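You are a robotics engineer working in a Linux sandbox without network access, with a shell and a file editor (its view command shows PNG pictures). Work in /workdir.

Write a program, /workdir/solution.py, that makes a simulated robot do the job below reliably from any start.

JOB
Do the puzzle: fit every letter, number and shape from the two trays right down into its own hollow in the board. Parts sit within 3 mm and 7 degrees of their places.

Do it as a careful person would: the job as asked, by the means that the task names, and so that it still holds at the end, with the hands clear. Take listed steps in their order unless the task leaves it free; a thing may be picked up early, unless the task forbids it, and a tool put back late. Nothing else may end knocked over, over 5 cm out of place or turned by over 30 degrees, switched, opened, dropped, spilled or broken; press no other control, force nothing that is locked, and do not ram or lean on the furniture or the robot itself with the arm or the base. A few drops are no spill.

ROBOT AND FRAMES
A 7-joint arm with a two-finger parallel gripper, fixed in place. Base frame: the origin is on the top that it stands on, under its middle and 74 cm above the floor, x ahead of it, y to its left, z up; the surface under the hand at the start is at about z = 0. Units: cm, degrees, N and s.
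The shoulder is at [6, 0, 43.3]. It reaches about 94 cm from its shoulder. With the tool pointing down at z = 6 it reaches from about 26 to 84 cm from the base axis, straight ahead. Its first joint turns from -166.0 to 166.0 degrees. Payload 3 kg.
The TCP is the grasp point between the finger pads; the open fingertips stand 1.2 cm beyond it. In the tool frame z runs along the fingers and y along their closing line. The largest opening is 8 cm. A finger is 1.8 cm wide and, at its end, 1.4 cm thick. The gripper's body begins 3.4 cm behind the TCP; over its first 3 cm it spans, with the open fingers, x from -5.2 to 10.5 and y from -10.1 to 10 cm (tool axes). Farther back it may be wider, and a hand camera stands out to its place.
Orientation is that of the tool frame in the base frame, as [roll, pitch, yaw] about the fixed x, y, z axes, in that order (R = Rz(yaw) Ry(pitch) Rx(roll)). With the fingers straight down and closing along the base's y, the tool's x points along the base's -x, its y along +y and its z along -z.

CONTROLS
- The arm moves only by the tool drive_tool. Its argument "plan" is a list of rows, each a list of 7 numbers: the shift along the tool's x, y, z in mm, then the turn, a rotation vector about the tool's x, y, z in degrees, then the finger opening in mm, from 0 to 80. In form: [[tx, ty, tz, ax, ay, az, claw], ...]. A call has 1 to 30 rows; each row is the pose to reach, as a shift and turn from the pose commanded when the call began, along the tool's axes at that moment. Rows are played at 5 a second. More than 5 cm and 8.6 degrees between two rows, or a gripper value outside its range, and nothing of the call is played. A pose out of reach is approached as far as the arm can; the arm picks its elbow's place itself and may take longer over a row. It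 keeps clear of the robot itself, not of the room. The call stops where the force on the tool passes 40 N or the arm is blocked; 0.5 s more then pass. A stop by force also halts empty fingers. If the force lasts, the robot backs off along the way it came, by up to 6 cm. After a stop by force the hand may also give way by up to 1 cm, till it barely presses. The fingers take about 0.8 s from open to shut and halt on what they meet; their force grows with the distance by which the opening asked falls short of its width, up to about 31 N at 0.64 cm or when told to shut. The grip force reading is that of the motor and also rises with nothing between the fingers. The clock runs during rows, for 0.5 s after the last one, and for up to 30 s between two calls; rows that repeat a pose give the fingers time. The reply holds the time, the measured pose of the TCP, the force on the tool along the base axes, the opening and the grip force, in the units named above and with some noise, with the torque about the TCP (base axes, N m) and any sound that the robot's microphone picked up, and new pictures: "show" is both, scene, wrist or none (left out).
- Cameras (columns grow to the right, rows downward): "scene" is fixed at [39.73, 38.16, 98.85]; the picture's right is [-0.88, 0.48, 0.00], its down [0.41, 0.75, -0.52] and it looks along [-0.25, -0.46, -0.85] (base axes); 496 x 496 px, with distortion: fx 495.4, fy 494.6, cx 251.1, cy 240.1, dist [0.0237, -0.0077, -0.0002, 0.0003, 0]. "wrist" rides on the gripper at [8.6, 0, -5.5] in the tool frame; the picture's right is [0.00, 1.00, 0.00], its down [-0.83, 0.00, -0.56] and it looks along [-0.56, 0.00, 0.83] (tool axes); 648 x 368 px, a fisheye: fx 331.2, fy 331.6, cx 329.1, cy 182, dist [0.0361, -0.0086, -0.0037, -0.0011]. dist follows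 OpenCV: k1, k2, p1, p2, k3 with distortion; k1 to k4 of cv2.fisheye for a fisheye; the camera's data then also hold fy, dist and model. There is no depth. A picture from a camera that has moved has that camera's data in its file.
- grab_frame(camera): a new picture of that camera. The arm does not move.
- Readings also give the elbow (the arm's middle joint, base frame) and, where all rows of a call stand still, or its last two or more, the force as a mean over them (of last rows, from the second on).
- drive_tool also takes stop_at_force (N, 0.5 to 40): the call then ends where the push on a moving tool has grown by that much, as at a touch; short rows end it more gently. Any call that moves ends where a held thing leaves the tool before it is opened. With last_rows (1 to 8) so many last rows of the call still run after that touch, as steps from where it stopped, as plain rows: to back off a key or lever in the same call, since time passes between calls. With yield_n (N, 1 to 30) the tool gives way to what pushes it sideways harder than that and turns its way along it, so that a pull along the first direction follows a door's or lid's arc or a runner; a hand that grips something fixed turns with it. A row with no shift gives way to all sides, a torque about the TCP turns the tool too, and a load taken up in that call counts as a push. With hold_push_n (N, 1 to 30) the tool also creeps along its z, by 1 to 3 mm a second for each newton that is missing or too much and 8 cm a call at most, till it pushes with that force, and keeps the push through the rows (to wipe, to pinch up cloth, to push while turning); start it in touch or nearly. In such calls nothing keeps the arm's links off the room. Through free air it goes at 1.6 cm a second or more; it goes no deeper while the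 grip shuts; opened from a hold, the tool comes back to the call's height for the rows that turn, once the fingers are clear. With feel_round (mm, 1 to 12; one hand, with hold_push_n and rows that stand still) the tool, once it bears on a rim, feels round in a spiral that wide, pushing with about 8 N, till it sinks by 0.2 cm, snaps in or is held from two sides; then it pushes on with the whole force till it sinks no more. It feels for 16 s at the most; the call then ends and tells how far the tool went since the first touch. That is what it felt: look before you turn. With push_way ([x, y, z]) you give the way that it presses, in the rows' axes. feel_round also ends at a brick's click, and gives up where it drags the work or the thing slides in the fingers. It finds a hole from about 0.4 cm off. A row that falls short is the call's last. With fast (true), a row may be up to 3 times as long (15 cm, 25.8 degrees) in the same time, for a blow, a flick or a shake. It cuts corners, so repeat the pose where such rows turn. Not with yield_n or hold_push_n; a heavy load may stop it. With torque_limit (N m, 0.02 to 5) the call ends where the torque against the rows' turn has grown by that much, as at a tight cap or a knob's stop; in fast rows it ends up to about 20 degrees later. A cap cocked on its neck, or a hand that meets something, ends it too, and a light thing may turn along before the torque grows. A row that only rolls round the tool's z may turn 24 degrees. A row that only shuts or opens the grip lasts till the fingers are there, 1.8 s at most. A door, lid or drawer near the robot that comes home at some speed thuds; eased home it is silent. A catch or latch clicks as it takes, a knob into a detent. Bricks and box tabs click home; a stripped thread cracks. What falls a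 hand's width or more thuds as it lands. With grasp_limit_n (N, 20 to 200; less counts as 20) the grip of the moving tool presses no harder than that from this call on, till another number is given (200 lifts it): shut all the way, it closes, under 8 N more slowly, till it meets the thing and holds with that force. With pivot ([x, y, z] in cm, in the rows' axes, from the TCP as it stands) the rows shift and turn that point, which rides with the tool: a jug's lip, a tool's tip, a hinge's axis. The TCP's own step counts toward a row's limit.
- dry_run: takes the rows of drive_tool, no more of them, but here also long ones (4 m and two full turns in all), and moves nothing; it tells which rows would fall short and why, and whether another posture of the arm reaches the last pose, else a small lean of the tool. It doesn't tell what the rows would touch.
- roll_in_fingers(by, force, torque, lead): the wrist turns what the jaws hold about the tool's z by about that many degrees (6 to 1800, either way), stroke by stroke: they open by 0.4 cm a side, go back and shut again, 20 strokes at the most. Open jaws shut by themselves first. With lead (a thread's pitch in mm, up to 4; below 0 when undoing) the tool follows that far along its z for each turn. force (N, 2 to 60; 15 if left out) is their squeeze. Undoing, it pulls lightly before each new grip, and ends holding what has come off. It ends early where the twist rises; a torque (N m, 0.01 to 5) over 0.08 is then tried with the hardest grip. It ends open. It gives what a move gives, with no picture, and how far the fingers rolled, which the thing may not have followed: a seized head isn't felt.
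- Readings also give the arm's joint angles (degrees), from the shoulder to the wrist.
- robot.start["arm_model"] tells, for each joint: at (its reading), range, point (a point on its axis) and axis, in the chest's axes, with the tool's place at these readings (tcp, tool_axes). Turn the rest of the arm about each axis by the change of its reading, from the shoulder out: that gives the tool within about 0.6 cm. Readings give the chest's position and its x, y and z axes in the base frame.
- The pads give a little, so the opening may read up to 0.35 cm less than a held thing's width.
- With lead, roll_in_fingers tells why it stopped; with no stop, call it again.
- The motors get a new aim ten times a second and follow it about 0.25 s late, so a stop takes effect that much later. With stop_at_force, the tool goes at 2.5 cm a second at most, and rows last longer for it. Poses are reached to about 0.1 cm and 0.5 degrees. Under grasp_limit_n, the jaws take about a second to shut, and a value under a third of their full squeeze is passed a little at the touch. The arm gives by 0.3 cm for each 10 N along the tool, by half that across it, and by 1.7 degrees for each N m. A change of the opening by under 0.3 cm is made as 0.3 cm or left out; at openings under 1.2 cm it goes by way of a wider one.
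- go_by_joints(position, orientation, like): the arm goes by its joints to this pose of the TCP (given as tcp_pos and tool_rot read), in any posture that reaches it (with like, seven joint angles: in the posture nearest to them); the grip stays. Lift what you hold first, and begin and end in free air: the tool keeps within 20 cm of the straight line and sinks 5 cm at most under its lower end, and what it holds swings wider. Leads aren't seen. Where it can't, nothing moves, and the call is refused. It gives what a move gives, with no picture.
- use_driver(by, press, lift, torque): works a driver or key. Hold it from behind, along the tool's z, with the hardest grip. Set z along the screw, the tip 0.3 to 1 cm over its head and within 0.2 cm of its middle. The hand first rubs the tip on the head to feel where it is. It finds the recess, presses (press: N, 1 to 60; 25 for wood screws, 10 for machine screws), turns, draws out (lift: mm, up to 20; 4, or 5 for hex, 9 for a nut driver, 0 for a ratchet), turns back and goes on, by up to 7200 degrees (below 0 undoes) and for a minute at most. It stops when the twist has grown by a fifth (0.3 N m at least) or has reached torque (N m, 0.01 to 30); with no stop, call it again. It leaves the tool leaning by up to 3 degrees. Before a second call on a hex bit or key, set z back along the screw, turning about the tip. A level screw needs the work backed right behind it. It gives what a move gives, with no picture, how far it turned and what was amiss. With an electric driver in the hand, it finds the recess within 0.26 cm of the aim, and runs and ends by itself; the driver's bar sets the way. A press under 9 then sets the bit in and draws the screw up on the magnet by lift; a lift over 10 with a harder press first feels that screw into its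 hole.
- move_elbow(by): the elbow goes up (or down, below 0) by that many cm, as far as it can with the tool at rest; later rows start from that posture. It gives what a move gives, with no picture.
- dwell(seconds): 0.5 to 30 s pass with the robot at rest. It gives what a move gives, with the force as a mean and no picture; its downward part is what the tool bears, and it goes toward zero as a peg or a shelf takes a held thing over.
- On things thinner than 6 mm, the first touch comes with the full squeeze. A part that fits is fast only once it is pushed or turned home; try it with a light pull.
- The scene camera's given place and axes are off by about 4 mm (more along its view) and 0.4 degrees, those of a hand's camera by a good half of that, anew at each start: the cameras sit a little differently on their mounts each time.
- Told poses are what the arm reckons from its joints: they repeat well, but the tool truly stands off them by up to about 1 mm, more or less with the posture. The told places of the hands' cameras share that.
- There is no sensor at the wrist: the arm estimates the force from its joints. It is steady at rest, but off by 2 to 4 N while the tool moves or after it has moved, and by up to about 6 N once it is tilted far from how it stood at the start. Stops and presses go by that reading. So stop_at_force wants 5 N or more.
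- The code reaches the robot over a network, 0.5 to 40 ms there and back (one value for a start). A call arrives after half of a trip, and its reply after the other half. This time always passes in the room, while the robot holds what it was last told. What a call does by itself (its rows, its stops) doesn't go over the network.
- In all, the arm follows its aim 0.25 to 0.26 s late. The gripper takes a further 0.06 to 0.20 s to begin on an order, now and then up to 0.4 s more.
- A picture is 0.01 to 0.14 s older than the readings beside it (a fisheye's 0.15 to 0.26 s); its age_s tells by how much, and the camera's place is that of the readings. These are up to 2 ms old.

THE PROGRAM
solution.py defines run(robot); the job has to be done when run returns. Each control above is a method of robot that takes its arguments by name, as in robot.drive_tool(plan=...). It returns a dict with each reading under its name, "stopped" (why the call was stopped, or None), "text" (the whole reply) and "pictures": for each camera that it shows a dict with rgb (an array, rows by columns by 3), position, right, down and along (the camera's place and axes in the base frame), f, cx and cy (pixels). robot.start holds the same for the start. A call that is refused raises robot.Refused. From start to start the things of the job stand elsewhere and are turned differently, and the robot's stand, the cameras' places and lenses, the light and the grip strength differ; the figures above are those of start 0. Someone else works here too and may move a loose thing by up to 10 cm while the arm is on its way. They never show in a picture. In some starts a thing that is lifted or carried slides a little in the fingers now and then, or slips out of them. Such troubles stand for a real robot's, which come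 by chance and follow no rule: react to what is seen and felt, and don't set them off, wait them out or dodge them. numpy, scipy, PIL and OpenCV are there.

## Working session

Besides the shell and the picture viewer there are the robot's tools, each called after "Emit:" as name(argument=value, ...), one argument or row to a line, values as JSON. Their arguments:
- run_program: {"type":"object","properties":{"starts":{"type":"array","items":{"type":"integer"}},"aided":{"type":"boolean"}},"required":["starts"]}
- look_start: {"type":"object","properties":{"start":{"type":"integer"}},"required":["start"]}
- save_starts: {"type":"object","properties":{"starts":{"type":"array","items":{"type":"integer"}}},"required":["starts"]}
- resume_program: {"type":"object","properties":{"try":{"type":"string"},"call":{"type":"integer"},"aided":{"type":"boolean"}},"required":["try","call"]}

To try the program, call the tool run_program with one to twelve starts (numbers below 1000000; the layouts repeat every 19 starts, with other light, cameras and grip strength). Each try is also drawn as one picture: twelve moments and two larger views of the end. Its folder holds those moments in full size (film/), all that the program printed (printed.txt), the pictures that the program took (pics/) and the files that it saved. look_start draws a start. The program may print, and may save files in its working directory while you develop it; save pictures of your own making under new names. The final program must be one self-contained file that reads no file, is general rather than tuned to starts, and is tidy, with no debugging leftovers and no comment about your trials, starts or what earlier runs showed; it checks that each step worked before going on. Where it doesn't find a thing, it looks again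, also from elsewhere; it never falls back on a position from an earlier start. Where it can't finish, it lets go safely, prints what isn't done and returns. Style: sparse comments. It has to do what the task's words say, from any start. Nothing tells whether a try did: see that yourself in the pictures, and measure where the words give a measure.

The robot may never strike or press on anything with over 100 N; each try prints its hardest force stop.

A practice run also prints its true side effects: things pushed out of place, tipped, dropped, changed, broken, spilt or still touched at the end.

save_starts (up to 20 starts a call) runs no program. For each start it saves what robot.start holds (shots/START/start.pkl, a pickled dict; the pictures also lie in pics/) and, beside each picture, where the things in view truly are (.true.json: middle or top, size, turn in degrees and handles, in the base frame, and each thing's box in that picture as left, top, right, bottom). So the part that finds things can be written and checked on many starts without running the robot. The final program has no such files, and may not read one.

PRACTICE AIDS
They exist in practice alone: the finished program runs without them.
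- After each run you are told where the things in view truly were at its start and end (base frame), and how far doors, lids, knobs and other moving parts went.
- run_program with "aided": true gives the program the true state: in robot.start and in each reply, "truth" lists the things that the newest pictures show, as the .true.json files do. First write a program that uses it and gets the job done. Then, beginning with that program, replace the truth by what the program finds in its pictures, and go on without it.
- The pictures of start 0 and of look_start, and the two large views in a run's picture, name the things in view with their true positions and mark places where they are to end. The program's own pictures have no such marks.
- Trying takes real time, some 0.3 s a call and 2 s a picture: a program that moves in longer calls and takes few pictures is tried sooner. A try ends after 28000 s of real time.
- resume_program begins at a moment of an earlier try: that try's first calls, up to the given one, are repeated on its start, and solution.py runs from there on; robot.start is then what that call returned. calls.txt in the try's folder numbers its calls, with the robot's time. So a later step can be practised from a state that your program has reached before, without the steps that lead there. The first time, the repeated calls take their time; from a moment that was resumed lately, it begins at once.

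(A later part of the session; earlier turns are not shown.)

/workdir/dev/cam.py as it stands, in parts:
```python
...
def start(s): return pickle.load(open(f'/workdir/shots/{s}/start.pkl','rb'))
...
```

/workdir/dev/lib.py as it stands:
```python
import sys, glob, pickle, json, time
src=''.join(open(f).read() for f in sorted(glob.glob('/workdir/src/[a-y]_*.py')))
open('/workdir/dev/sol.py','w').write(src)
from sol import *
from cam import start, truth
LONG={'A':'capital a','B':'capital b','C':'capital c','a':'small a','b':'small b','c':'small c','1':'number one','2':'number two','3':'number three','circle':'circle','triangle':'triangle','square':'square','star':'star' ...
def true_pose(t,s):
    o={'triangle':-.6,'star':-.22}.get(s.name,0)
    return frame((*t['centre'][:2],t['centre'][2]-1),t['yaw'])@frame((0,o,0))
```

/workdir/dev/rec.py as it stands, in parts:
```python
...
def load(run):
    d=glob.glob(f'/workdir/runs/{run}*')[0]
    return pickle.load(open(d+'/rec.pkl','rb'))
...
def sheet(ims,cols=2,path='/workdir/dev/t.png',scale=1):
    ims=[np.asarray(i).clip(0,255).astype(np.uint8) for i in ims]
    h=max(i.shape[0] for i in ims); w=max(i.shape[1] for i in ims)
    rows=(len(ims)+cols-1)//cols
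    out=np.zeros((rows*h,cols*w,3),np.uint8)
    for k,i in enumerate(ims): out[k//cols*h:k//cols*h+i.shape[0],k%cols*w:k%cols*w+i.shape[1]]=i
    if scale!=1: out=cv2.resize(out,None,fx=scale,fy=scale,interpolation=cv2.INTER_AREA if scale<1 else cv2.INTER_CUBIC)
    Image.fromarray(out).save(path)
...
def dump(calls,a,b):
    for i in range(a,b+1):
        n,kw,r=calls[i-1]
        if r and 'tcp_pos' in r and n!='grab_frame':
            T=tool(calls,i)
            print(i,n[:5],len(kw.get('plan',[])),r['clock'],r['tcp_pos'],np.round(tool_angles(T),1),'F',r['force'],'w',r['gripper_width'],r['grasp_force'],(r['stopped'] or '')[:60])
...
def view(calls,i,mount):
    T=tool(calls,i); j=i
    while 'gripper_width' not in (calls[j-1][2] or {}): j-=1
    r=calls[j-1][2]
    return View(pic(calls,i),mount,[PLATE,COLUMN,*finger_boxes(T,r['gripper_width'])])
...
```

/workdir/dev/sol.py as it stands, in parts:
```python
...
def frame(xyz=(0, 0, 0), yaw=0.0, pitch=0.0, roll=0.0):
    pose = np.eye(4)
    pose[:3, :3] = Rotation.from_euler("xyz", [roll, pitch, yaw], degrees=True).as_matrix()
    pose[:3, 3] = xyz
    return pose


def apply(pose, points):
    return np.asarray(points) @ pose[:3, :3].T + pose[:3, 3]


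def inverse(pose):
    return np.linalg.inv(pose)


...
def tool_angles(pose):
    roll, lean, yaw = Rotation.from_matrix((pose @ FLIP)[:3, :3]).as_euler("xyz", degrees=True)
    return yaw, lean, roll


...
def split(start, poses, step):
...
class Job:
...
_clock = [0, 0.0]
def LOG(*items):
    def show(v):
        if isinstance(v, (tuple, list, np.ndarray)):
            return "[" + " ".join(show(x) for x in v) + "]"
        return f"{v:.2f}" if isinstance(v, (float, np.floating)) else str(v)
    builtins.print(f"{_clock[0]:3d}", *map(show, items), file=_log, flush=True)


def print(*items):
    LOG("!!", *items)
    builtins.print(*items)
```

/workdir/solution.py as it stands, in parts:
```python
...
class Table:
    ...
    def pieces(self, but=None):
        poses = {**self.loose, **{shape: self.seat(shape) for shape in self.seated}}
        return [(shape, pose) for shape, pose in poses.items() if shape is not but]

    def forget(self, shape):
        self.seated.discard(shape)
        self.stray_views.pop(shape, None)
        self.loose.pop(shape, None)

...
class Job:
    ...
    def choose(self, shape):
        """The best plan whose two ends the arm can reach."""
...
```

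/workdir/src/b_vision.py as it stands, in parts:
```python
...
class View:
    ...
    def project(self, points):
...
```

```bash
                LOG("  hover", arm.pose[:3, 3] - tool[:3, 3], tool[:3, :3] @ turn_between(tool, arm.pose))
                arm.feel([raised(tool, -0.2)], 0.1)
                LOG("  push", aim, arm.pose[:3, 3] - tool[:3, 3], bool(arm.stopped))
                if arm.pose[2, 3] - tool[2, 3] < 0.25:
                    return
            arm.move([raised(goal(), LIFT)] * 2 + [stand_off(goal())], step=1.5)
        raise Setback("it does not go into its hollow")

    def let_go(self):
        """Open just enough, and draw back."""
        arm, table, tool = self.arm, self.table, self.arm.pose
        self.last_seen[table.held] = apply(tool @ table.hold, CENTRE)
        table.held = None
        arm.set_claw(max(arm.opening, arm.claw + 0.75) + 0.75)
        arm.move([raised(tool, LIFT)], step=1.0)
        arm.claw = OPEN
        arm.move([stand_off(tool)])

    def parking_pose(self, shape):
        """A free place in a tray where the held piece can be left as flat as the hold allows."""
        table, options = self.table, []
        level = tool_angles(inverse(table.hold))
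        for tilt in (0, 15, -15, 28, -28, 90, -90, 100, -100):
            for place, yaw in product(table.tray_places.values(), range(0, 360, 30)):
                pose = tool_frame((0, 0, 0), yaw, 0) @ FLIP @ frame(pitch=tilt) @ frame(yaw=-level[0])
                body = apply(pose, shape.body)
                pose = shifted(pose, (*(place - body.mean(axis=0)[:2]), TRAY_FLOOR - body[:, 2].min()))
                cost = self.station_cost(shape, pose, table.hold, self.arm.opening + 0.8)
                if np.isfinite(cost):
                    crowded = 2 - self.leeway(apply(pose, shape.body), shape)
                    if crowded < 1.5:
                        options.append((cost + crowded + distance(pose, self.arm.pose) / 40, pose))
            if options:
                break
        within_reach = (pose for _, pose in sorted(options, key=lambda option: option[0])[:15]
                        if self.reachable(pose @ inverse(table.hold)))
        first = None
        for pose in within_reach:
            first = pose if first is None else first
            if slant(pose) > 5 or any(plan.seat is not None for plan in self.plans(shape, pose)[:1]):
                return pose
        return first

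    def put_down(self):
        """Leave the held piece in a tray, or failing that right below the hand."""
        arm, table = self.arm, self.table
        with suppress(Setback):
            pose = self.parking_pose(table.held)
            if pose is not None:
                LOG("  park", pose[:3, 3], heading(pose), slant(pose))
                tool = pose @ inverse(table.hold)
                table.travel(stand_off(tool))
                arm.move([raised(tool, LIFT)] * 2, step=1.5)
        with suppress(Setback):
            if arm.holding:
                lowest = apply(arm.pose @ table.hold, table.held.body)[:, 2].min()
                arm.feel([raised(arm.pose, -lowest - 0.3)], 0.3)
        self.let_go()

    def recover(self):
        """Get the hand empty and clear after a setback."""
        arm, table = self.arm, self.table
        with suppress(Setback):
            if arm.holding:
                arm.play([raised(arm.pose, max(0, 6.3 - arm.pose[2, 3]))], 1)
                self.put_down()
        with suppress(Setback):
            if table.held:
                self.let_go()
        with suppress(Setback):
            arm.play([raised(arm.pose, np.clip(9 - arm.pose[2, 3], 0, LIFT))], 1)
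            arm.claw = OPEN
            arm.raise_elbow()

    def locate(self, shape):
        table, near = self.table, self.last_seen.get(shape)
        if near is not None:
            with suppress(Setback):
                table.examine(shape, near)
        table.survey([shape], near)
        if not table.known(shape):
            raise Setback("it was not found")

    def do_piece(self, shape):
        table = self.table
        if not table.known(shape):
            self.locate(shape)
        if shape in table.seated:
            return
        plan = self.approach(shape)
        self.take(shape, plan)
        if plan.seat is None:
            self.put_down()
            return
        self.fit_in(shape, plan.seat)
        self.let_go()
        if not table.check_seat([table.look(), table.look_aside(self.last_seen[shape])], shape):
            raise Setback("it is not seen down in its hollow")

    def inspect(self):
        """Look over the whole board once more, and closely at any piece in doubt."""
        table = self.table
        views = [table.find_board(), table.look_aside(table.board[:3, 3])]
        for shape in [shape for shape in table.shapes if shape in table.seated]:
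            if not table.check_seat(views, shape):
                self.last_seen[shape] = table.seat(shape)[:3, 3]
        for shape in table.missing():
            if shape in self.last_seen and not table.known(shape):
                table.examine(shape, self.last_seen[shape])

    def attempt(self, step, name):
        try:
            step()
            return True
        except Setback as trouble:
            print(f"{name}: {trouble}")
            self.recover()
            return False

    def solve(self):
        table = self.table
        if not any(self.attempt(table.calibrate, "board") for _ in range(3)):
            return
        table.survey(table.shapes)
        for _ in range(3):
            for shape in sorted(table.missing(), key=lambda shape: shape.home[1, 3]):
                for _ in range(5):
                    if shape not in table.seated:
                        self.attempt(lambda: self.do_piece(shape), shape.name)
            self.attempt(self.inspect, "last look")
            if not table.missing():
                return


def run(robot):
    job = Job(robot)
    try:
        job.solve()
    finally:
        job.recover()
        left = [shape.name for shape in job.table.missing()]
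        print("Not in their hollows: " + ", ".join(left) if left else "All pieces are in their hollows.")
EOF
python3 - <<'EOF'
s=open('/workdir/src/a_model.py').read()
s=s.replace("from contextlib import suppress\n","from contextlib import suppress\nfrom itertools import product\n")
open('/workdir/src/a_model.py','w').write(s)
s=open('/workdir/src/c_arm.py').read()
s=s.replace("OPEN = 8.0\n","OPEN = 8.0\nCAMERA = np.array([8.6, 0.0, -5.5])\nCAMERA_AXIS = np.array([-0.56, 0.0, 0.83])\n")
open('/workdir/src/c_arm.py','w').write(s)
s=open('/workdir/src/d_job.py').read()
s=s.replace("pose = tool_frame((0, 0, 0), yaw, 0) @ FLIP @ frame(pitch=tilt) @ frame(yaw=-level[0])","pose = frame(yaw=yaw, pitch=tilt) @ frame(yaw=-across)")
s=s.replace("        level = tool_angles(inverse(table.hold))\n","        across = np.degrees(np.arctan2(table.hold[1, 1], table.hold[1, 0])) - 90\n")
open('/workdir/src/d_job.py','w').write(s)
EOF
sed -i 's/_log = open("log.txt", "w")/_log = open("log.txt", "w")/' src/e_log.py; ./build.sh; cat dev/cam.py | head -20; python3 -c "
import json,glob
t=json.load(open(glob.glob('/workdir/shots/2/pics/*scene.true.json')[0])); print(t[1] if isinstance(t,list) else list(t.items())[:2])"
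```

```text
import numpy as np, cv2, pickle, json
def axes(p): return np.array([p['right'],p['down'],p['along']],float)
def orth(M):
    u,s,v=np.linalg.svd(M); return u@v
def project(p,P):
    P=np.asarray(P,float); Q=(P-np.asarray(p['position']))@orth(axes(p)).T
    k=p['dist']
    if p['model']=='fisheye':
        r=np.hypot(Q[...,0],Q[...,1])+1e-12; t=np.arctan2(r,Q[...,2]); t2=t*t
        d=t*(1+t2*(k[0]+t2*(k[1]+t2*(k[2]+t2*k[3]))))/r
        x,y=Q[...,0]*d,Q[...,1]*d
    else:
        a,b=Q[...,0]/Q[...,2],Q[...,1]/Q[...,2]; r2=a*a+b*b
        d=1+r2*(k[0]+r2*(k[1]+r2*k[4]))
        x=a*d+2*k[2]*a*b+k[3]*(r2+2*a*a); y=b*d+k[2]*(r2+2*b*b)+2*k[3]*a*b
    return np.stack([p['f']*x+p['cx'],p['fy']*y+p['cy']],-1)
def ray(p,uv):
    K=np.array([[p['f'],0,p['cx']],[0,p['fy'],p['cy']],[0,0,1]]); uv=np.asarray(uv,float).reshape(-1,1,2)
    n=(cv2.fisheye.undistortPoints(uv,K,np.array(p['dist'])) if p['model']=='fisheye' else cv2.undistortPoints(uv,K,np.array(p['dist']))).reshape(-1,2)
    d=np.c_[n,np.ones(len(n))]@orth(axes(p)); return d/np.linalg.norm(d,axis=1,keepdims=True)
[('time_s', 0.0), ('things', [{'name': 'puzzle board', 'centre': [33.6, 8.3, 0.8], 'size': [36.0, 23.6, 1.6], 'yaw': -94.0, 'tilt': 0, 'foot_top_z': [0.0, 1.6], 'box': [155, 170, 317, 320]}, {'name': 'capital a piece', 'centre': [22.4, -19.7, 1.5], 'size': [4.6, 5.4, 2.0], 'yaw': -70.0, 'tilt': 0, 'foot_top_z': [0.5, 2.5], 'box': [313, 161, 336, 179]}, {'name': 'capital b piece', 'centre': [28.7, 34.3, 1.5], 'size': [3.8, 5.4, 2.0], 'yaw': -130.0, 'tilt': 0, 'foot_top_z': [0.5, 2.5], 'box': [196, 324, 221, 355]}, {'name': 'capital c piece', 'centre': [30.3, -30.6, 1.5], 'size': [4.2, 5.4, 2.0], 'yaw': -42.0, 'tilt': 0, 'foot_top_z': [0.5, 2.5], 'box': [299, 128, 318, 144]}, {'name': 'small a piece',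 'centre': [37.0, 34.2, 1.5], 'size': [3.8, 3.8, 2.0], 'yaw': -109.0, 'tilt': 0, 'foot_top_z': [0.5, 2.5], 'box': [163, 310, 185, 334]}, {'name': 'small b piece', 'centre': [39.5, -20.8, 1.5], 'size': [3.8, 5.4, 2.0], 'yaw': -61.0, 'tilt': 0, 'foot_top_z': [0.5, 2.5], 'box': [255, 143, 276, 158]}, {'name': 'small c piece', 'centre': [20.2, 47.1, 1.5], 'size': [3.2, 3.8, 2.0], 'yaw': -150.0, 'tilt': 0, 'foot_top_z': [0.5, 2.5], 'box': [211, 403, 230, 428]}, {'name': 'number one piece', 'centre': [38.9, -31.2, 1.5], 'size': [3.2, 5.4, 2.0], 'yaw': -79.0, 'tilt': 0, 'foot_top_z': [0.5, 2.5], 'box': [272, 122, 291, 134]}, {'name': 'number two piece', 'centre': [38.1, 47.6, 1.5], 'size': [3.6, 5.4, 2.0], 'yaw': -119.0, 'tilt': 0, 'foot_top_z': [0.5, 2.5], 'box': [119, 366, 148, 398]}, {'name': 'number three piece', 'centre': [31.0, -20.3, 1.5], 'size': [3.4, 5.4, 2.0], 'yaw': -50.0, 'tilt': 0, 'foot_top_z': [0.5, 2.5], 'box': [284, 152, 304, 168]}, {'name': 'circle piece', 'centre': [20.1, 36.5, 1.5], 'size': [4.4, 4.4, 2.0], 'yaw': -92.0, 'tilt': 0, 'foot_top_z': [0.5, 2.5], 'box': [233, 352, 256, 377]}, {'name': 'triangle piece', 'centre': [29.9, 48.2, 1.5], 'size': [5.0, 4.4, 2.0], 'yaw': -71.0, 'tilt': 0, 'foot_top_z': [0.5, 2.5], 'box': [157, 386, 185, 417]}, {'name': 'square piece', 'centre': [21.7, -30.0, 1.5], 'size': [4.0, 4.0, 2.0], 'yaw': -125.0, 'tilt': 0, 'foot_top_z': [0.5, 2.5], 'box': [328, 137, 349, 155]}, {'name': 'star piece', 'centre': [33.9, 41.0, 1.5], 'size': [5.0, 4.7, 2.0], 'yaw': -80.0, 'tilt': 0, 'foot_top_z': [0.5, 2.5], 'box': [157, 343, 185, 371]}, {'name': 'left puzzle tray', 'centre': [29.1, 41.2, 0.8], 'size': [24.0, 28.0, 1.5], 'yaw': -92.0, 'tilt': 0, 'foot_top_z': [0.0, 1.5], 'box': [96, 294, 282, 463]}, {'name': 'yellow lead', 'centre': [29.1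, 60.0, 0.3], 'corners': [[20.1, 61.3, 0.6], [20.1, 58.7, 0.6], [36.3, 58.7, 0.2], [35.9, 62.4, 0.2]], 'top_z': 0.6, 'box': [97, 440, 190, 498]}])]
```

```bash
cd /workdir/dev; cat > plantest.py <<'EOF'
from lib import *
import sol
sol.LOG=lambda *a:None
class R:
    Refused=Exception
    def __init__(s,st): s.start=st
    def dry_run(s,plan): return {'text':'ok'}
for n in map(int,sys.argv[1:]) if len(sys.argv)>1 else range(19):
    th={}
    for f in glob.glob(f'/workdir/shots/{n}/pics/*.true.json')+glob.glob(f'/workdir/shots/{[k for k in range(100,119) if k%19==n][0]}/pics/*.true.json'):
        for t in json.load(open(f))['things']: th.setdefault(t['name'],t)
    j=Job(R(start(n))); T=j.table; b=th['puzzle board']; T.board=frame((*b['centre'][:2],1.6),b['yaw']); T.room=inverse(T.board)
    for s in T.shapes:
        if LONG[s.name]+' piece' in th: T.loose[s]=true_pose(th[LONG[s.name]+' piece'],s)
    out=[];t0=time.time()
    for s in sorted(T.loose,key=lambda s:s.home[1,3]):
        try:
            p=j.choose(s); out.append(f"{s.name}:{p.cost:.1f}/{tool_angles(p.pick@inverse(p.hold))[1]:.0f}"+('' if p.seat is not None else 'PARK'))
        except Setback: out.append(s.name+':NONE')
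        T.forget(s); T.seated.add(s)
    print(n,' '.join(out),f'{time.time()-t0:.0f}s')
EOF
python3 plantest.py
cat > ../src/y_chaos.py.off <<'EOF'
EOF
cd ..; cat > src/z_record.py <<'EOF'


import pickle, time
_run = run
CHAOS = 0.0
_jobs = []
_init = Job.__init__


def _new_init(self, robot):
    _init(self, robot)
    _jobs.append(self)


Job.__init__ = _new_init


class Recorder:
    def __init__(self, robot):
        self.robot, self.start, self.Refused, self.calls = robot, robot.start, robot.Refused, []
        self.rng = np.random.default_rng(int(abs(sum(robot.start["tcp_pos"])) * 100))
        self.snaps, self.drops = {}, {}

    def chaos(self, kw):
        job = _jobs[0]
        T, arm, plan = job.table, job.arm, kw["plan"]
        if not arm.holding or len(plan) < 8 or "stop_at_force" in kw or np.linalg.norm(plan[-1][:3]) < 90:
            return None
        if self.drops.get(T.held.name, 0) >= 1 or self.rng.random() > CHAOS:
            return None
        self.drops[T.held.name] = 1
        near = []
        for k, row in enumerate(plan):
            p = apply(arm.pose, np.array(row[:3]) / 10)
            d = min([np.hypot(*(p - pose[:3, 3])[:2]) for _, pose in T.pieces()] + [99])
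            near.append(3.0 if 1.5 < d < 4.2 else 0.5)
        near = np.array(near)
        k = int(self.rng.choice(len(plan), p=near / near.sum()))
        rows = [list(r) for r in plan[:k + 1]] + [plan[k][:6] + [min(80, plan[k][6] + 20)]] * 4 + [plan[k]] * 3
        LOG("CHAOS drop", T.held.name, "row", k, "of", len(plan))
        return dict(plan=rows)

    def __getattr__(self, name):
        def call(**kw):
            _clock[0] += 1
            hit = CHAOS and name == "drive_tool" and self.chaos(kw)
            try:
                reply = getattr(self.robot, name)(**(hit or kw))
            except self.Refused as e:
                print("REFUSED", name, e)
                self.calls.append((name, kw, None))
                raise
            self.calls.append((name, kw, reply))
            if name == "grab_frame":
                T = _jobs[0].table
                self.snaps[_clock[0]] = dict(mount=T.mount, board=T.board, seated=[s.name for s in T.seated], hold=T.hold,
                                             held=T.held and T.held.name, loose={s.name: p for s, p in T.loose.items()})
                for t in reply.get("truth", []):
                    if t.get("tilt") and "piece" in t["name"]:
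                        LOG("      truth", t["name"], t["centre"], t["yaw"], t["tilt"])
            if name == "dry_run" and "fall short" in reply["text"]:
                LOG("   dry:", reply["text"][:130])
            if "hear" in reply["text"] or "sound" in reply["text"]:
                LOG("   SOUND", [l for l in reply["text"].split("\n") if "hear" in l or "sound" in l])
            return reply
        return call


def run(robot):
    rec = Recorder(robot)
    t = time.process_time()
    try:
        _run(rec)
    finally:
        print("cpu", round(time.process_time() - t))
        pickle.dump(({**rec.start, "snaps": rec.snaps}, rec.calls), open("rec.pkl", "wb"))
EOF
rm src/y_chaos.py.off; cat > build.sh <<'EOF'
#!/bin/bash
cat /workdir/src/[a-z]_*.py | sed "s/^CHAOS = 0.0/CHAOS = ${1:-0.0}/" > /workdir/solution.py; python3 -m py_compile /workdir/solution.py && rm -rf /workdir/__pycache__
EOF
./build.sh 0.7; python3 -m pyflakes solution.py 2>&1 | head
```

```text
0 1:3.9/20 2:2.2/30 3:0.9/20 star:0.8/20 square:0.2/20 a:1.5/20 c:2.2/30 b:0.9/20 triangle:0.1/20 circle:1.3/30 A:0.8/20 B:0.5/20 C:1.4/10 2s
1 1:0.9/20 2:1.7/20 3:2.8/38 star:1.8/45 square:0.8/38 a:0.6/20 c:2.5/20 b:0.9/20 triangle:0.5/20 circle:0.6/20 A:3.2/30 B:1.2/20 C:1.9/20 2s
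2 1:0.7/20 2:0.5/20 3:1.6/20 star:0.8/20 square:0.1/20 a:0.4/20 c:1.5/20 b:0.6/20 triangle:0.1/20 circle:0.6/20 A:0.8/20 B:1.0/20 C:1.5/20 2s
3 1:0.7/20 2:0.5/10 3:2.1/20 star:0.8/20 square:0.1/20 a:0.4/20 c:1.5/20 b:0.6/20 triangle:0.1/20 circle:0.6/20 A:1.6/30 B:1.0/20 C:1.6/20 2s
4 1:1.1/20 2:2.1/0 3:1.1/20 star:1.2/20 square:0.2/20 a:0.6/20 c:1.4/20 b:0.8/20 triangle:0.5/20 circle:0.6/20 A:1.8/30 B:1.0/20 C:2.1/20 2s
5 1:1.9/20 2:5.5/20 3:3.2/45 star:1.8/45 square:0.8/38 a:1.1/10 c:1.9/30 b:1.8/10 triangle:0.2/20 circle:0.6/20 A:1.0/20 B:0.9/20 C:1.9/20 2s
6 1:1.2/10 2:0.5/10 3:1.6/20 star:1.2/30 square:0.4/20 a:0.6/20 c:1.4/20 b:0.6/20 triangle:0.1/20 circle:0.6/20 A:1.1/20 B:1.0/20 C:1.8/20 2s
7 1:0.7/20 2:0.5/10 3:1.2/20 star:0.8/20 square:0.1/20 a:0.4/20 c:1.5/20 b:0.5/20 triangle:0.1/20 circle:0.6/20 A:1.2/30 B:1.0/20 C:1.5/20 2s
8 1:1.2/20 2:3.9/20 3:3.8/30 star:1.7/38 square:0.8/30 a:0.6/20 c:1.5/20 b:0.8/20 triangle:0.4/20 circle:0.6/20 A:1.8/30 B:1.0/20 C:1.9/20 2s
9 1:3.2/30 2:1.9/30 3:0.9/20 star:0.8/20 square:0.2/20 a:0.1/20 c:2.1/30 b:0.8/20 triangle:0.1/20 circle:1.3/30 A:0.8/20 B:0.5/20 C:1.5/10 2s
10 1:1.2/10 2:0.5/10 3:1.8/30 star:1.2/30 square:0.5/30 a:0.4/20 c:1.4/20 b:0.6/20 triangle:0.1/20 circle:0.6/20 A:1.1/20 B:0.9/20 C:2.0/20 2s
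11 1:1.1/20 2:3.3/0 3:0.9/20 star:1.4/20 square:0.1/20 a:0.6/20 c:1.5/20 b:1.0/10 triangle:0.6/20 circle:0.6/20 A:1.8/30 B:1.2/20 C:1.0/20 2s
12 1:1.1/20 2:2.1/0 3:2.1/20 star:1.5/20 square:0.1/20 a:0.6/20 c:1.5/20 b:1.0/10 triangle:0.6/20 circle:0.6/20 A:2.3/30 B:1.2/20 C:2.1/20 2s
13 1:0.7/20 2:0.5/10 3:1.5/20 star:0.8/20 square:0.1/20 a:0.4/20 c:1.5/20 b:0.6/20 triangle:0.1/20 circle:0.6/20 A:1.0/20 B:1.0/20 C:1.5/20 2s
14 1:0.7/20 2:1.6/20 3:1.7/30 star:0.8/20 square:0.1/20 a:0.3/20 c:1.5/20 b:0.6/20 triangle:0.1/20 circle:0.6/20 A:0.8/20 B:0.9/20 C:1.5/20 2s
15 1:0.7/20 2:0.5/10 3:1.2/20 star:0.8/20 square:0.1/20 a:0.4/20 c:1.5/20 b:0.5/20 triangle:0.1/20 circle:0.6/20 A:0.9/20 B:1.0/20 C:1.5/20 2s
16 1:0.8/20 2:0.5/10 3:1.6/30 star:1.1/20 square:0.3/20 a:0.7/20 c:1.4/20 b:0.6/20 triangle:0.1/20 circle:0.6/20 A:2.6/30 B:1.0/20 C:1.8/20 2s
17 1:0.8/20 2:0.5/10 3:1.3/20 star:0.8/20 square:0.1/20 a:0.4/20 c:1.5/20 b:0.6/20 triangle:0.1/20 circle:0.6/20 A:0.9/20 B:1.0/20 C:1.2/20 2s
18 1:1.2/10 2:0.5/10 3:1.6/30 star:1.2/30 square:0.5/20 a:0.5/20 c:1.5/20 b:0.6/20 triangle:0.1/20 circle:0.6/20 A:1.4/30 B:1.1/20 C:1.8/20 2s
python3.13: No module named pyflakes
```

Emit:
run_program(
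  starts=[3,6],
  aided=true,
)

```text
start 3: the program ran to its end; ended at 1295 s after 932 calls; force stops 0; side effects: none; picture: runs/008_start3/film.png
truly, at the start (base frame, cm): puzzle board middle [34.6, -9.8, 0.8], turned -136.0 degrees; capital a piece middle [8.2, -21.6, 1.5], turned -112.0 degrees; capital b piece middle [52.7, 9.9, 1.5], turned -173.0 degrees; capital c piece middle [6.6, -35.1, 1.5], turned -84.0 degrees; small a piece middle [58.7, 4.2, 1.5], turned -152.0 degrees; small b piece middle [20.1, -34.1, 1.5], turned -103.0 degrees; small c piece middle [55.1, 25.1, 1.5], turned 167.0 degrees; number one piece middle [12.5, -41.4, 1.5], turned -121.0 degrees; number two piece middle [68.6, 13.3, 1.5], turned -162.0 degrees; number three piece middle [11.1, -28.2, 1.5], turned -49.0 degrees; circle piece middle [47.9, 17.4, 1.5], turned -135.0 degrees; triangle piece middle [63.0, 19.3, 1.5], turned -114.0 degrees; square piece middle [0.7, -28.8, 1.5], turned -167.0 degrees; star piece middle [61.0, 11.3, 1.5], turned -123.0 degrees
truly, at the end (base frame, cm): puzzle board middle [34.7, -9.8, 0.8], turned -136.0 degrees; capital a piece middle [49.7, -5.7, 2.0], turned -136.0 degrees; capital b piece middle [55.8, 4.3, 1.5], turned -55.0 degrees; capital c piece middle [40.1, -14.8, 2.0], turned -136.0 degrees; small a piece middle [44.0, 0.0, 2.0], turned -136.0 degrees; small b piece middle [39.7, -5.0, 2.0], turned -137.0 degrees; small c piece middle [34.5, -9.1, 2.0], turned -137.0 degrees; number one piece middle [39.2, 4.9, 2.0], turned -136.0 degrees; number two piece middle [34.6, 0.4, 2.0], turned -136.0 degrees; number three piece middle [29.8, -4.2, 2.0], turned -136.0 degrees; circle piece middle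 [32.7, -17.2, 2.0], turned 167.0 degrees; triangle piece middle [27.7, -21.9, 2.0], turned -136.0 degrees; square piece middle [27.1, -11.4, 2.0], turned -136.0 degrees; star piece middle [22.2, -16.2, 2.0], turned -136.0 degrees; right puzzle tray middle [10.4, -31.4, 0.8], turned -136.0 degrees; green lead middle [-3.5, -44.6, 0.3]
1: it slipped out of the fingers
1: no grip reaches it
1: no grip reaches it
1: no grip reaches it
1: no grip reaches it
3: it slipped out of the fingers
3: it is not seen down in its hollow
square: it slipped out of the fingers
c: it slipped out of the fingers
c: it is not seen down in its hollow
b: it slipped out of the fingers
circle: it slipped out of the fingers
A: it slipped out of the fingers
B: it slipped out of the fingers
B: it does not lie where it was seen
B: it does not lie where it was seen
C: it slipped out of the fingers
C: it slipped out of the fingers
C: it needs another grip
1: it does not lie where it was seen
B: it does not lie where it was seen
B: it does not lie where it was seen
B: it does not lie where it was seen
B: it does not lie where it was seen
B: it does not lie where it was seen
B: it does not lie where it was seen
B: it does not lie where it was seen
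B: it does not lie where it was seen
Not in their hollows: B
cpu 285

start 6: the program ran to its end; ended at 837 s after 718 calls; force stops 0; side effects: none; picture: runs/008_start6/film.png
truly, at the start (base frame, cm): puzzle board middle [33.5, -6.9, 0.8], turned -136.0 degrees; capital a piece middle [8.9, -22.8, 1.5], turned -111.0 degrees; capital b piece middle [53.1, 9.3, 1.5], turned -173.0 degrees; capital c piece middle [7.6, -36.2, 1.5], turned -83.0 degrees; small a piece middle [59.1, 3.6, 1.5], turned -152.0 degrees; small b piece middle [21.1, -34.9, 1.5], turned -102.0 degrees; small c piece middle [55.5, 24.5, 1.5], turned 167.0 degrees; number one piece middle [13.7, -42.4, 1.5], turned -120.0 degrees; number two piece middle [69.0, 12.7, 1.5], turned -162.0 degrees; number three piece middle [15.0, -28.9, 1.5], turned -91.0 degrees; circle piece middle [48.2, 16.8, 1.5], turned -135.0 degrees; triangle piece middle [63.3, 18.7, 1.5], turned -114.0 degrees; square piece middle [1.5, -30.1, 1.5], turned -166.0 degrees; star piece middle [61.4, 10.8, 1.5], turned -123.0 degrees; right puzzle tray middle [11.3, -32.5, 0.8], turned -135.0 degrees; green lead middle [-3.5, -44.6, 0.3]
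truly, at the end (base frame, cm): puzzle board middle [33.5, -6.9, 0.8], turned -136.0 degrees; capital a piece middle [48.4, -2.9, 2.0], turned -136.0 degrees; capital b piece middle [43.6, -7.6, 2.0], turned -136.0 degrees; capital c piece middle [38.9, -12.0, 2.0], turned -136.0 degrees; small a piece middle [43.0, 2.9, 2.0], turned -137.0 degrees; small b piece middle [38.5, -2.1, 2.0], turned -136.0 degrees; small c piece middle [33.4, -6.1, 2.0], turned -137.0 degrees; number one piece middle [38.1, 7.7, 2.0], turned -137.0 degrees; number two piece middle [33.5, 3.2, 2.0], turned -137.0 degrees; number three piece middle [28.7, -1.3, 2.0], turned -136.0 degrees; circle piece middle [31.5, -14.3, 2.0], turned 96.0 degrees; triangle piece middle [26.6, -19.0, 2.0], turned -137.0 degrees; square piece middle [26.0, -8.5, 2.0], turned -136.0 degrees; star piece middle [20.8, -13.3, 2.0], turned 152.0 degrees; left puzzle tray middle [58.0, 14.1, 0.8], turned -135.0 degrees; right puzzle tray middle [11.3, -32.5, 0.8], turned -135.0 degrees
2: it slipped out of the fingers
2: no grip reaches it
2: no grip reaches it
2: no grip reaches it
2: no grip reaches it
3: it does not lie where it was seen
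3: it slipped out of the fingers
star: it slipped out of the fingers
star: it is not seen down in its hollow
square: it slipped out of the fingers
c: it slipped out of the fingers
c: it needs another grip
b: it slipped out of the fingers
triangle: it slipped out of the fingers
circle: it slipped out of the fingers
circle: it is not seen down in its hollow
A: it slipped out of the fingers
B: it slipped out of the fingers
C: it slipped out of the fingers
All pieces are in their hollows.
cpu 71
```

```bash
cd /workdir; grep -E "CHAOS|found|search|!!|park|confirm|gone|^ *[0-9]+ plan" runs/008_start3/log.txt | cut -c1-130 | awk 'NR<=150' | grep -v "slipped" | head -110
```

```text
 25 plan 1 0.74 2.08 [-31.30 19.99 0.00] [-46.00 20.00] dry runs 2
 32 CHAOS drop 1 row 3 of 19
 43     search 0 [20.64 -35.88 3.00] [0.39 2] [[20.39 -35.34 1.55] 39.80]
 43     search 0 [21.13 -35.16 3.00] [0.38 2] [[20.20 -35.45 2.23] 41.98]
 43     search 45 [20.64 -35.88 3.00] [0.82 2] [[21.53 -35.19 2.33] 89.93]
 43   found 1 [21.06 -36.07 2.33] 152.16 89.93 [0.82 2]
 43 !! 1: no grip reaches it
 45 !! 1: no grip reaches it
 47 !! 1: no grip reaches it
 49 !! 1: no grip reaches it
 53 plan 2 0.52 5.40 [17.80 9.98 0.00] [44.00 10.00] dry runs 2
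 77 plan 3 2.55 3.31 [27.06 19.99 -0.00] [-60.03 20.00] dry runs 2
 79     gone b [0.61 1]
 84 CHAOS drop 3 row 3 of 15
 95     search 0 [20.15 -24.20 3.00] [0.30 2] [[19.72 -23.66 2.59] 61.20]
 95     search 0 [19.25 -22.10 3.00] [0.30 2] [[20.17 -24.93 2.21] 44.13]
 95     search 45 [20.15 -24.20 3.00] [0.82 2] [[19.45 -23.50 2.64] 89.64]
 95   found 3 [20.17 -24.19 2.64] -133.01 89.64 [0.82 2]
 96 plan 3 21.82 5.10 [-43.51 4.39 5.65] False dry runs 1
 98   confirm [0.01 0.04 0.10] 1.43 [0.63 3]
103   park [11.11 -27.19 2.71] -180.00 90.00
115     search 0 [10.51 -28.12 3.00] [0.24 2] [[10.31 -28.71 1.40] 37.71]
115     search 0 [11.06 -28.22 3.00] [0.26 2] [[10.33 -28.78 1.37] 36.99]
115     search 45 [10.51 -28.12 3.00] [0.84 2] [[10.54 -27.20 2.12] 89.55]
115   found 3 [10.57 -28.20 2.13] -166.62 89.55 [0.84 2]
116 plan 3 11.97 5.40 [-87.40 34.29 1.08] False dry runs 1
118   confirm [-0.03 0.01 0.09] 0.59 [0.76 3]
123   park [12.51 -40.87 1.31] -87.87 28.00
135     search 0 [12.45 -40.72 3.00] [0.86 2] [[12.47 -40.61 0.60] 0.23]
135   found 3 [12.48 -40.61 1.60] -91.73 0.23 [0.86 2]
137 plan 3 1.32 3.49 [10.27 20.22 0.00] [-34.03 20.00] dry runs 2
139   confirm [0.02 0.00 -0.07] 2.05 [0.83 3]
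158 !! 3: it is not seen down in its hollow
168 plan star 0.81 3.27 [0.91 19.99 -0.00] [-12.12 20.00] dry runs 2
191 plan square 0.12 3.99 [-77.47 20.00 0.00] [-45.94 20.00] dry runs 2
198 CHAOS drop square row 3 of 13
209     search 0 [10.63 -27.13 3.00] [1.00 2] [[10.69 -27.29 0.32] 1.50]
209   found square [10.70 -27.26 1.32] 19.09 1.50 [1.00 2]
211 plan square 0.12 3.99 [-70.89 18.93 0.06] [-45.94 20.00] dry runs 2
213   confirm [0.09 0.05 0.21] 2.29 [0.99 3]
234 plan a 0.41 3.71 [-62.36 19.96 0.00] [-46.04 20.00] dry runs 2
257 plan c 1.46 3.78 [-53.38 20.01 -0.00] [3.98 20.00] dry runs 2
264 CHAOS drop c row 8 of 15
275     search 0 [49.16 3.70 3.00] [0.43 2] [[49.21 3.46 0.80] 33.09]
275     search 0 [45.42 1.31 3.00] [0.39 2] [[48.96 3.71 0.64] 44.63]
275     search 45 [49.16 3.70 3.00] [0.94 2] [[50.37 4.60 1.38] 90.35]
275   found c [49.66 3.90 1.37] -175.79 90.35 [0.94 2]
276 plan c 20.03 3.78 [44.16 -5.35 0.00] False dry runs 1
278   confirm [-0.09 -0.02 0.31] 0.42 [0.58 3]
283   park [59.76 4.19 2.12] 90.00 90.00
295     search 0 [58.65 4.16 3.00] [0.20 2] [[58.31 4.62 1.84] 49.11]
295     search 0 [58.78 4.19 3.00] [0.20 2] [[59.45 4.54 1.65] 44.65]
295     search 45 [58.65 4.16 3.00] [0.96 2] [[57.80 4.18 2.08] 89.71]
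295   found c [58.80 4.18 2.09] -98.26 89.71 [0.96 2]
296 plan c 10.57 3.78 [-2.30 42.65 -3.06] False dry runs 1
298   confirm [-0.03 -0.01 0.18] 1.13 [0.87 3]
303   park [58.55 4.18 0.92] -165.77 15.00
315     search 0 [55.47 4.55 3.00] [1.00 2] [[55.43 4.61 0.43] 0.64]
315   found c [55.42 4.60 1.43] 151.29 0.64 [1.00 2]
317 plan c 1.41 3.78 [-68.72 20.43 -0.03] [3.98 20.00] dry runs 2
319   confirm [0.02 -0.03 0.08] 0.85 [0.99 3]
338 !! c: it is not seen down in its hollow
348 plan b 2.80 5.70 [-79.16 20.00 -0.00] [-111.99 20.00] dry runs 2
355 CHAOS drop b row 12 of 13
366     search 0 [38.41 -8.47 3.00] [0.97 2] [[38.06 -9.23 2.50] 29.34]
366   found b [38.42 -8.90 3.37] -136.37 29.34 [0.97 2]
368 plan b 2.54 5.40 [43.43 24.33 -0.03] [44.01 -5.00] dry runs 2
370   confirm [-0.01 0.01 0.02] 0.29 [0.98 3]
400 plan triangle 0.06 4.36 [5.84 20.00 -0.00] [-16.00 20.00] dry runs 2
423 plan circle 0.64 4.38 [25.65 19.98 0.00] [-31.14 20.00] dry runs 2
430 CHAOS drop circle row 8 of 17
441     search 0 [43.61 -3.19 3.00] [0.97 2] [[43.22 -3.24 2.99] 1.69]
441   found circle [43.20 -3.26 3.99] 5.23 1.69 [0.97 2]
443 plan circle 0.67 4.38 [-9.78 19.01 -0.08] [-31.14 20.00] dry runs 2
445   confirm [-0.02 0.01 0.05] 0.64 [0.97 3]
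466 plan A 1.53 4.32 [-44.08 30.04 -0.01] [-68.04 30.00] dry runs 2
473 CHAOS drop A row 11 of 17
484     search 0 [42.84 -12.67 3.00] [0.99 2] [[43.12 -12.85 1.59] 0.57]
484   found A [43.11 -12.86 2.59] -123.97 0.57 [0.99 2]
486 plan A 0.47 4.32 [-11.98 19.70 -0.03] [-24.04 20.00] dry runs 2
488   confirm [0.03 -0.01 0.02] 0.19 [0.98 3]
509 plan B 0.97 3.71 [-83.11 19.99 -0.00] [-46.30 20.00] dry runs 2
526     search 0 [49.97 7.57 3.00] [0.53 2] [[49.71 7.43 1.18] 22.72]
526     search 0 [53.22 5.50 3.00] [0.58 2] [[49.59 7.96 1.40] 32.10]
526     search 45 [49.97 7.57 3.00] [0.40 2] [[49.63 7.72 1.38] 30.47]
526     search 45 [53.22 5.50 3.00] [0.58 2] [[49.59 7.96 1.42] 31.99]
526     search 110 [49.97 7.57 3.00] [0.98 2] [[50.38 8.08 2.96] 157.23]
526   found B [50.10 7.80 2.04] 50.63 157.23 [0.98 2]
527 plan B 30.89 5.75 [24.75 -32.70 1.79] False dry runs 1
529   confirm [-0.01 0.02 0.03] 1.82 [0.37 3]
529 !! B: it does not lie where it was seen
537     search 0 [49.87 7.71 3.00] [0.54 2] [[49.69 7.51 1.03] 22.53]
537     search 0 [50.38 8.08 3.00] [0.53 2] [[49.69 7.51 1.02] 22.32]
537     search 45 [49.87 7.71 3.00] [0.54 2] [[49.68 7.51 1.02] 22.82]
537     search 45 [50.38 8.08 3.00] [0.54 2] [[49.67 7.52 1.03] 22.88]
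537     search 110 [49.87 7.71 3.00] [0.99 2] [[50.35 8.13 2.86] 158.13]
537   found B [50.09 7.87 1.93] 50.53 158.13 [0.99 2]
538 plan B 30.92 5.75 [24.60 -33.63 1.96] False dry runs 1
540   confirm [-0.01 -0.02 0.08] 0.58 [0.26 3]
540 !! B: it does not lie where it was seen
548     search 0 [49.89 7.70 3.00] [0.54 2] [[49.71 7.51 0.93] 22.39]
548     search 0 [50.35 8.13 3.00] [0.53 2] [[49.71 7.51 0.94] 22.36]
548     search 45 [49.89 7.70 3.00] [0.54 2] [[49.71 7.51 0.92] 22.38]
548     search 45 [50.35 8.13 3.00] [0.51 2] [[49.70 7.51 0.95] 22.63]
548     search 110 [49.89 7.70 3.00] [0.99 2] [[50.37 8.12 2.79] 158.25]
548   found B [50.11 7.85 1.86] 50.51 158.25 [0.99 2]
550 plan B 31.93 5.56 [-100.47 35.76 -4.10] False dry runs 2
552   confirm [-0.03 -0.01 0.11] 0.36 [0.88 3]
557   park [51.81 10.14 3.22] 104.44 100.00
558 CHAOS drop B row 4 of 19
```

```bash
cd /workdir; grep -E "CHAOS|found|!!|park|confirm|^ *[0-9]+ plan" runs/008_start3/log.txt | cut -c1-110 | awk '$1>=557' | grep -v "slipped\|does not lie" | head -48; echo; grep -E "check|push" runs/008_start3/log.txt | awk '($1>150 && $1<170) || ($1>330 && $1<350)' | cut -c1-120; echo; grep -E "CHAOS|found|!! .*(grip|seen)" runs/008_start6/log.txt | cut -c1-110; cd dev; python3 rec.py 008_start3 d 514 520 | cut -c1-170
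```

```text
557   park [51.81 10.14 3.22] 104.44 100.00
558 CHAOS drop B row 4 of 19
567   found B [52.29 1.81 2.53] 39.62 90.32 [0.94 2]
568 plan B 22.50 5.66 [-50.96 -4.54 -0.03] False dry runs 1
570   confirm [0.03 0.01 -0.03] 0.80 [0.85 3]
575   park [57.76 4.31 2.74] 90.00 90.00
583 plan C 1.75 5.37 [-72.37 19.99 -0.00] [-124.30 20.00] dry runs 2
601   found C [7.47 -38.56 1.55] -82.79 0.11 [0.97 2]
603 plan C 1.75 5.37 [-70.79 19.90 0.00] [-124.30 20.00] dry runs 2
605   confirm [0.01 -0.02 -0.03] 0.25 [0.93 3]
610 CHAOS drop C row 4 of 15
621   found C [18.81 -35.12 2.31] -104.96 25.95 [0.95 2]
623 plan C 2.56 5.17 [-62.94 -0.57 -0.00] [-98.30 25.00] dry runs 2
625   confirm [-0.01 -0.03 0.02] 0.48 [0.89 3]
631 !! C: it needs another grip
633   park [11.00 -28.26 0.50] -130.92 0.00
647   found C [11.03 -28.16 1.50] -129.41 0.55 [0.92 2]
649 plan C 1.72 5.40 [-129.42 19.89 -0.04] [-136.10 20.00] dry runs 2
651   confirm [-0.02 0.01 0.03] 0.71 [0.86 3]
682   found B [58.86 6.07 2.23] -178.10 85.64 [0.80 2]
683 plan 1 10.74 5.09 [-117.05 44.81 1.24] False dry runs 1
686   confirm [-0.01 -0.01 -0.03] 0.30 [0.00 3]
694   found 1 [22.02 -38.99 2.01] -35.56 89.50 [0.77 2]
695 plan 1 9.54 5.40 [38.86 44.42 0.96] False dry runs 1
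697   confirm [0.01 -0.00 -0.01] 5.00 [0.71 3]
698 plan 1 14.13 5.40 [37.71 27.44 -0.33] False dry runs 1
700   confirm [-0.03 0.05 0.05] 0.46 [0.72 3]
705   park [19.95 -33.02 2.08] -150.00 90.00
717   found 1 [20.54 -34.00 1.89] 147.37 90.77 [0.99 2]
720 plan 1 14.21 5.40 [-58.36 -25.77 -0.05] False dry runs 3
722   confirm [0.08 0.08 0.17] 0.51 [0.88 3]
727   park [20.51 -34.69 1.24] -90.24 28.00
739   found 1 [20.51 -34.29 1.57] -91.44 0.73 [1.00 2]
741 plan 1 0.85 2.08 [-1.42 19.94 0.05] [-46.29 20.00] dry runs 2
743   confirm [0.05 0.01 -0.10] 0.73 [0.90 3]
763 plan B 16.18 5.40 [3.26 10.64 0.00] False dry runs 1
765   confirm [-0.08 -0.14 0.38] 5.67 [0.66 3]
770   park [57.76 4.13 2.35] -90.00 90.00
782   found B [58.47 4.34 2.61] 109.71 94.46 [0.85 2]
783 plan B 13.35 5.40 [178.24 37.98 1.46] False dry runs 1
786   confirm [0.07 0.05 0.07] 5.18 [0.75 3]
787 plan B 16.90 5.40 [-2.50 -22.10 0.59] False dry runs 1
790   confirm [-0.04 -0.08 -0.05] 1.34 [0.07 3]
798   found B [58.43 4.30 2.90] 94.74 86.94 [0.83 2]
799 plan B 10.74 5.75 [-2.06 41.92 -0.47] False dry runs 1
801   confirm [-0.03 -0.03 0.04] 3.54 [0.24 3]
809   found B [58.60 4.18 1.89] -71.28 84.45 [0.76 2]
810 plan B 9.40 5.40 [-7.16 37.17 -5.57] False dry runs 1

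151   push [0 0] [0.02 -0.05 -0.06] True
158   check 3 [-0.07 0.00 -0.00] [-1.20 -1.16 0.57] [0.25 2]
166   check 3 [0.01 0.02 -0.07] [-0.19 1.40 0.38] [0.93 2]
331   push [0 0] [0.01 -0.02 0.02] True
338   check c [0.10 0.01 -0.01] [1.18 3.31 1.75] [0.90 2]
346   check c [0.00 -0.03 -0.07] [0.64 -1.77 0.87] [0.99 2]

 59 CHAOS drop 2 row 8 of 15
 70   found 2 [49.99 11.10 2.31] -87.17 89.82 [0.97 2]
 70 !! 2: no grip reaches it
 72 !! 2: no grip reaches it
 74 !! 2: no grip reaches it
 76 !! 2: no grip reaches it
 82 !! 3: it does not lie where it was seen
 90   found 3 [7.30 -29.85 1.43] -90.76 1.13 [0.97 2]
 99 CHAOS drop 3 row 1 of 14
110   found 3 [13.98 -27.50 1.39] -99.52 1.46 [0.89 2]
142 CHAOS drop star row 17 of 20
153   found star [21.87 -14.65 2.58] -0.68 1.79 [0.82 2]
176 !! star: it is not seen down in its hollow
193 CHAOS drop square row 1 of 13
204   found square [5.32 -31.98 1.28] 16.64 4.56 [0.98 2]
268 CHAOS drop c row 4 of 13
279   found c [49.26 9.86 4.69] -172.84 20.10 [0.90 2]
289 !! c: it needs another grip
305   found c [59.02 3.64 1.48] -153.95 1.05 [1.00 2]
337 CHAOS drop b row 0 of 15
348   found b [25.60 -34.75 1.96] -102.50 8.58 [0.77 2]
380 CHAOS drop triangle row 4 of 19
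391   found triangle [57.59 9.19 1.55] 8.22 3.00 [0.99 2]
426 CHAOS drop circle row 9 of 19
437   found circle [40.78 -0.49 3.62] 3.70 26.00 [0.89 2]
469 !! circle: it is not seen down in its hollow
486 CHAOS drop A row 9 of 17
497   found A [36.55 -12.11 2.63] -96.45 0.87 [0.95 2]
542 CHAOS drop B row 5 of 9
553   found B [48.53 -1.78 4.04] -141.29 1.25 [0.89 2]
585 CHAOS drop C row 10 of 15
596   found C [32.17 -19.74 2.61] -127.45 1.76 [0.83 2]
663   found 2 [56.79 10.33 1.58] 157.33 1.06 [0.99 2]
514 drive 3 640.0 [52.66, 10.76, 2.75] [-83.   19.8  -0.1] F [1.4, 0.5, -0.2] w 3.68 36.3 
515 drive 9 642.2 [53.11, 6.33, 6.27] [-82.9  20.6   0.1] F [1.4, 0.3, -0.8] w 2.82 0.0 stopped in row 9: the held thing left the tool; the commande
516 drive 3 643.3 [53.11, 6.34, 6.26] [-82.9  20.6   0.1] F [1.4, 0.0, -0.9] w 4.32 0.2 
517 drive 5 644.8 [53.1, 6.33, 9.28] [-82.9  20.5   0.1] F [-0.1, -0.4, -1.4] w 4.32 0.1 
518 drive 3 645.9 [53.67, 1.84, 9.75] [-82.9  20.6   0.1] F [0.8, 1.8, -1.7] w 8.0 0.1 
519 drive 1 646.6 [53.68, 1.84, 9.74] [-82.9  20.5   0.1] F [0.8, 1.7, -1.8] w 8.0 0.2 
520 move_ 0 647.5 [53.67, 1.84, 9.74] [-82.9  20.5   0.1] F [0.8, 1.7, -1.7] w 8.0 0.0 
```

```bash
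cd /workdir/dev; cat > t.py <<'EOF'
from rec import *
st,calls=load('008_start3')
sn=st['snaps']
def crop(i,p,z=4,h=54):
    v=view(calls,i,sn[i]['mount']); c=v.project(np.array(p,float)); x0,y0=np.round(c-h).astype(int)
    return cv2.warpAffine(v.rgb.astype(np.uint8),np.array([[z,0,-x0*z],[0,z,-y0*z]],float),(2*h*z,)*2,flags=cv2.INTER_CUBIC)
print([i for i in sn if 505<i<560 or 775<i<802 or 150<i<167])
sheet([crop(511,(52.7,9.9,2),3,72),crop(552,(50.1,7.8,2),3,72),crop(526,(50.1,7.8,2),3,72),crop(798,(58.5,4.3,2.5),3,72),crop(155,(29.8,-4.2,2.5),3,72),crop(158,(29.8,-4.2,2.5),3,72)],3)
for i in (526,798):
    print([t for t in calls[i-1][2]['truth'] if 'capital b' in t['name']])
EOF
python3 t.py
```

```text
[155, 158, 163, 166, 507, 511, 523, 526, 529, 534, 537, 540, 545, 548, 552, 779, 782, 786, 790, 795, 798, 801]
[{'name': 'capital b piece', 'centre': [50.1, 7.8, 2.1], 'size': [3.8, 5.4, 2.0], 'yaw': 51.0, 'tilt': 157, 'foot_top_z': [0.3, 3.8]}]
[{'name': 'capital b piece', 'centre': [58.4, 4.2, 2.2], 'size': [3.8, 5.4, 2.0], 'yaw': -92.0, 'tilt': 90, 'foot_top_z': [0.0, 4.5]}]
```

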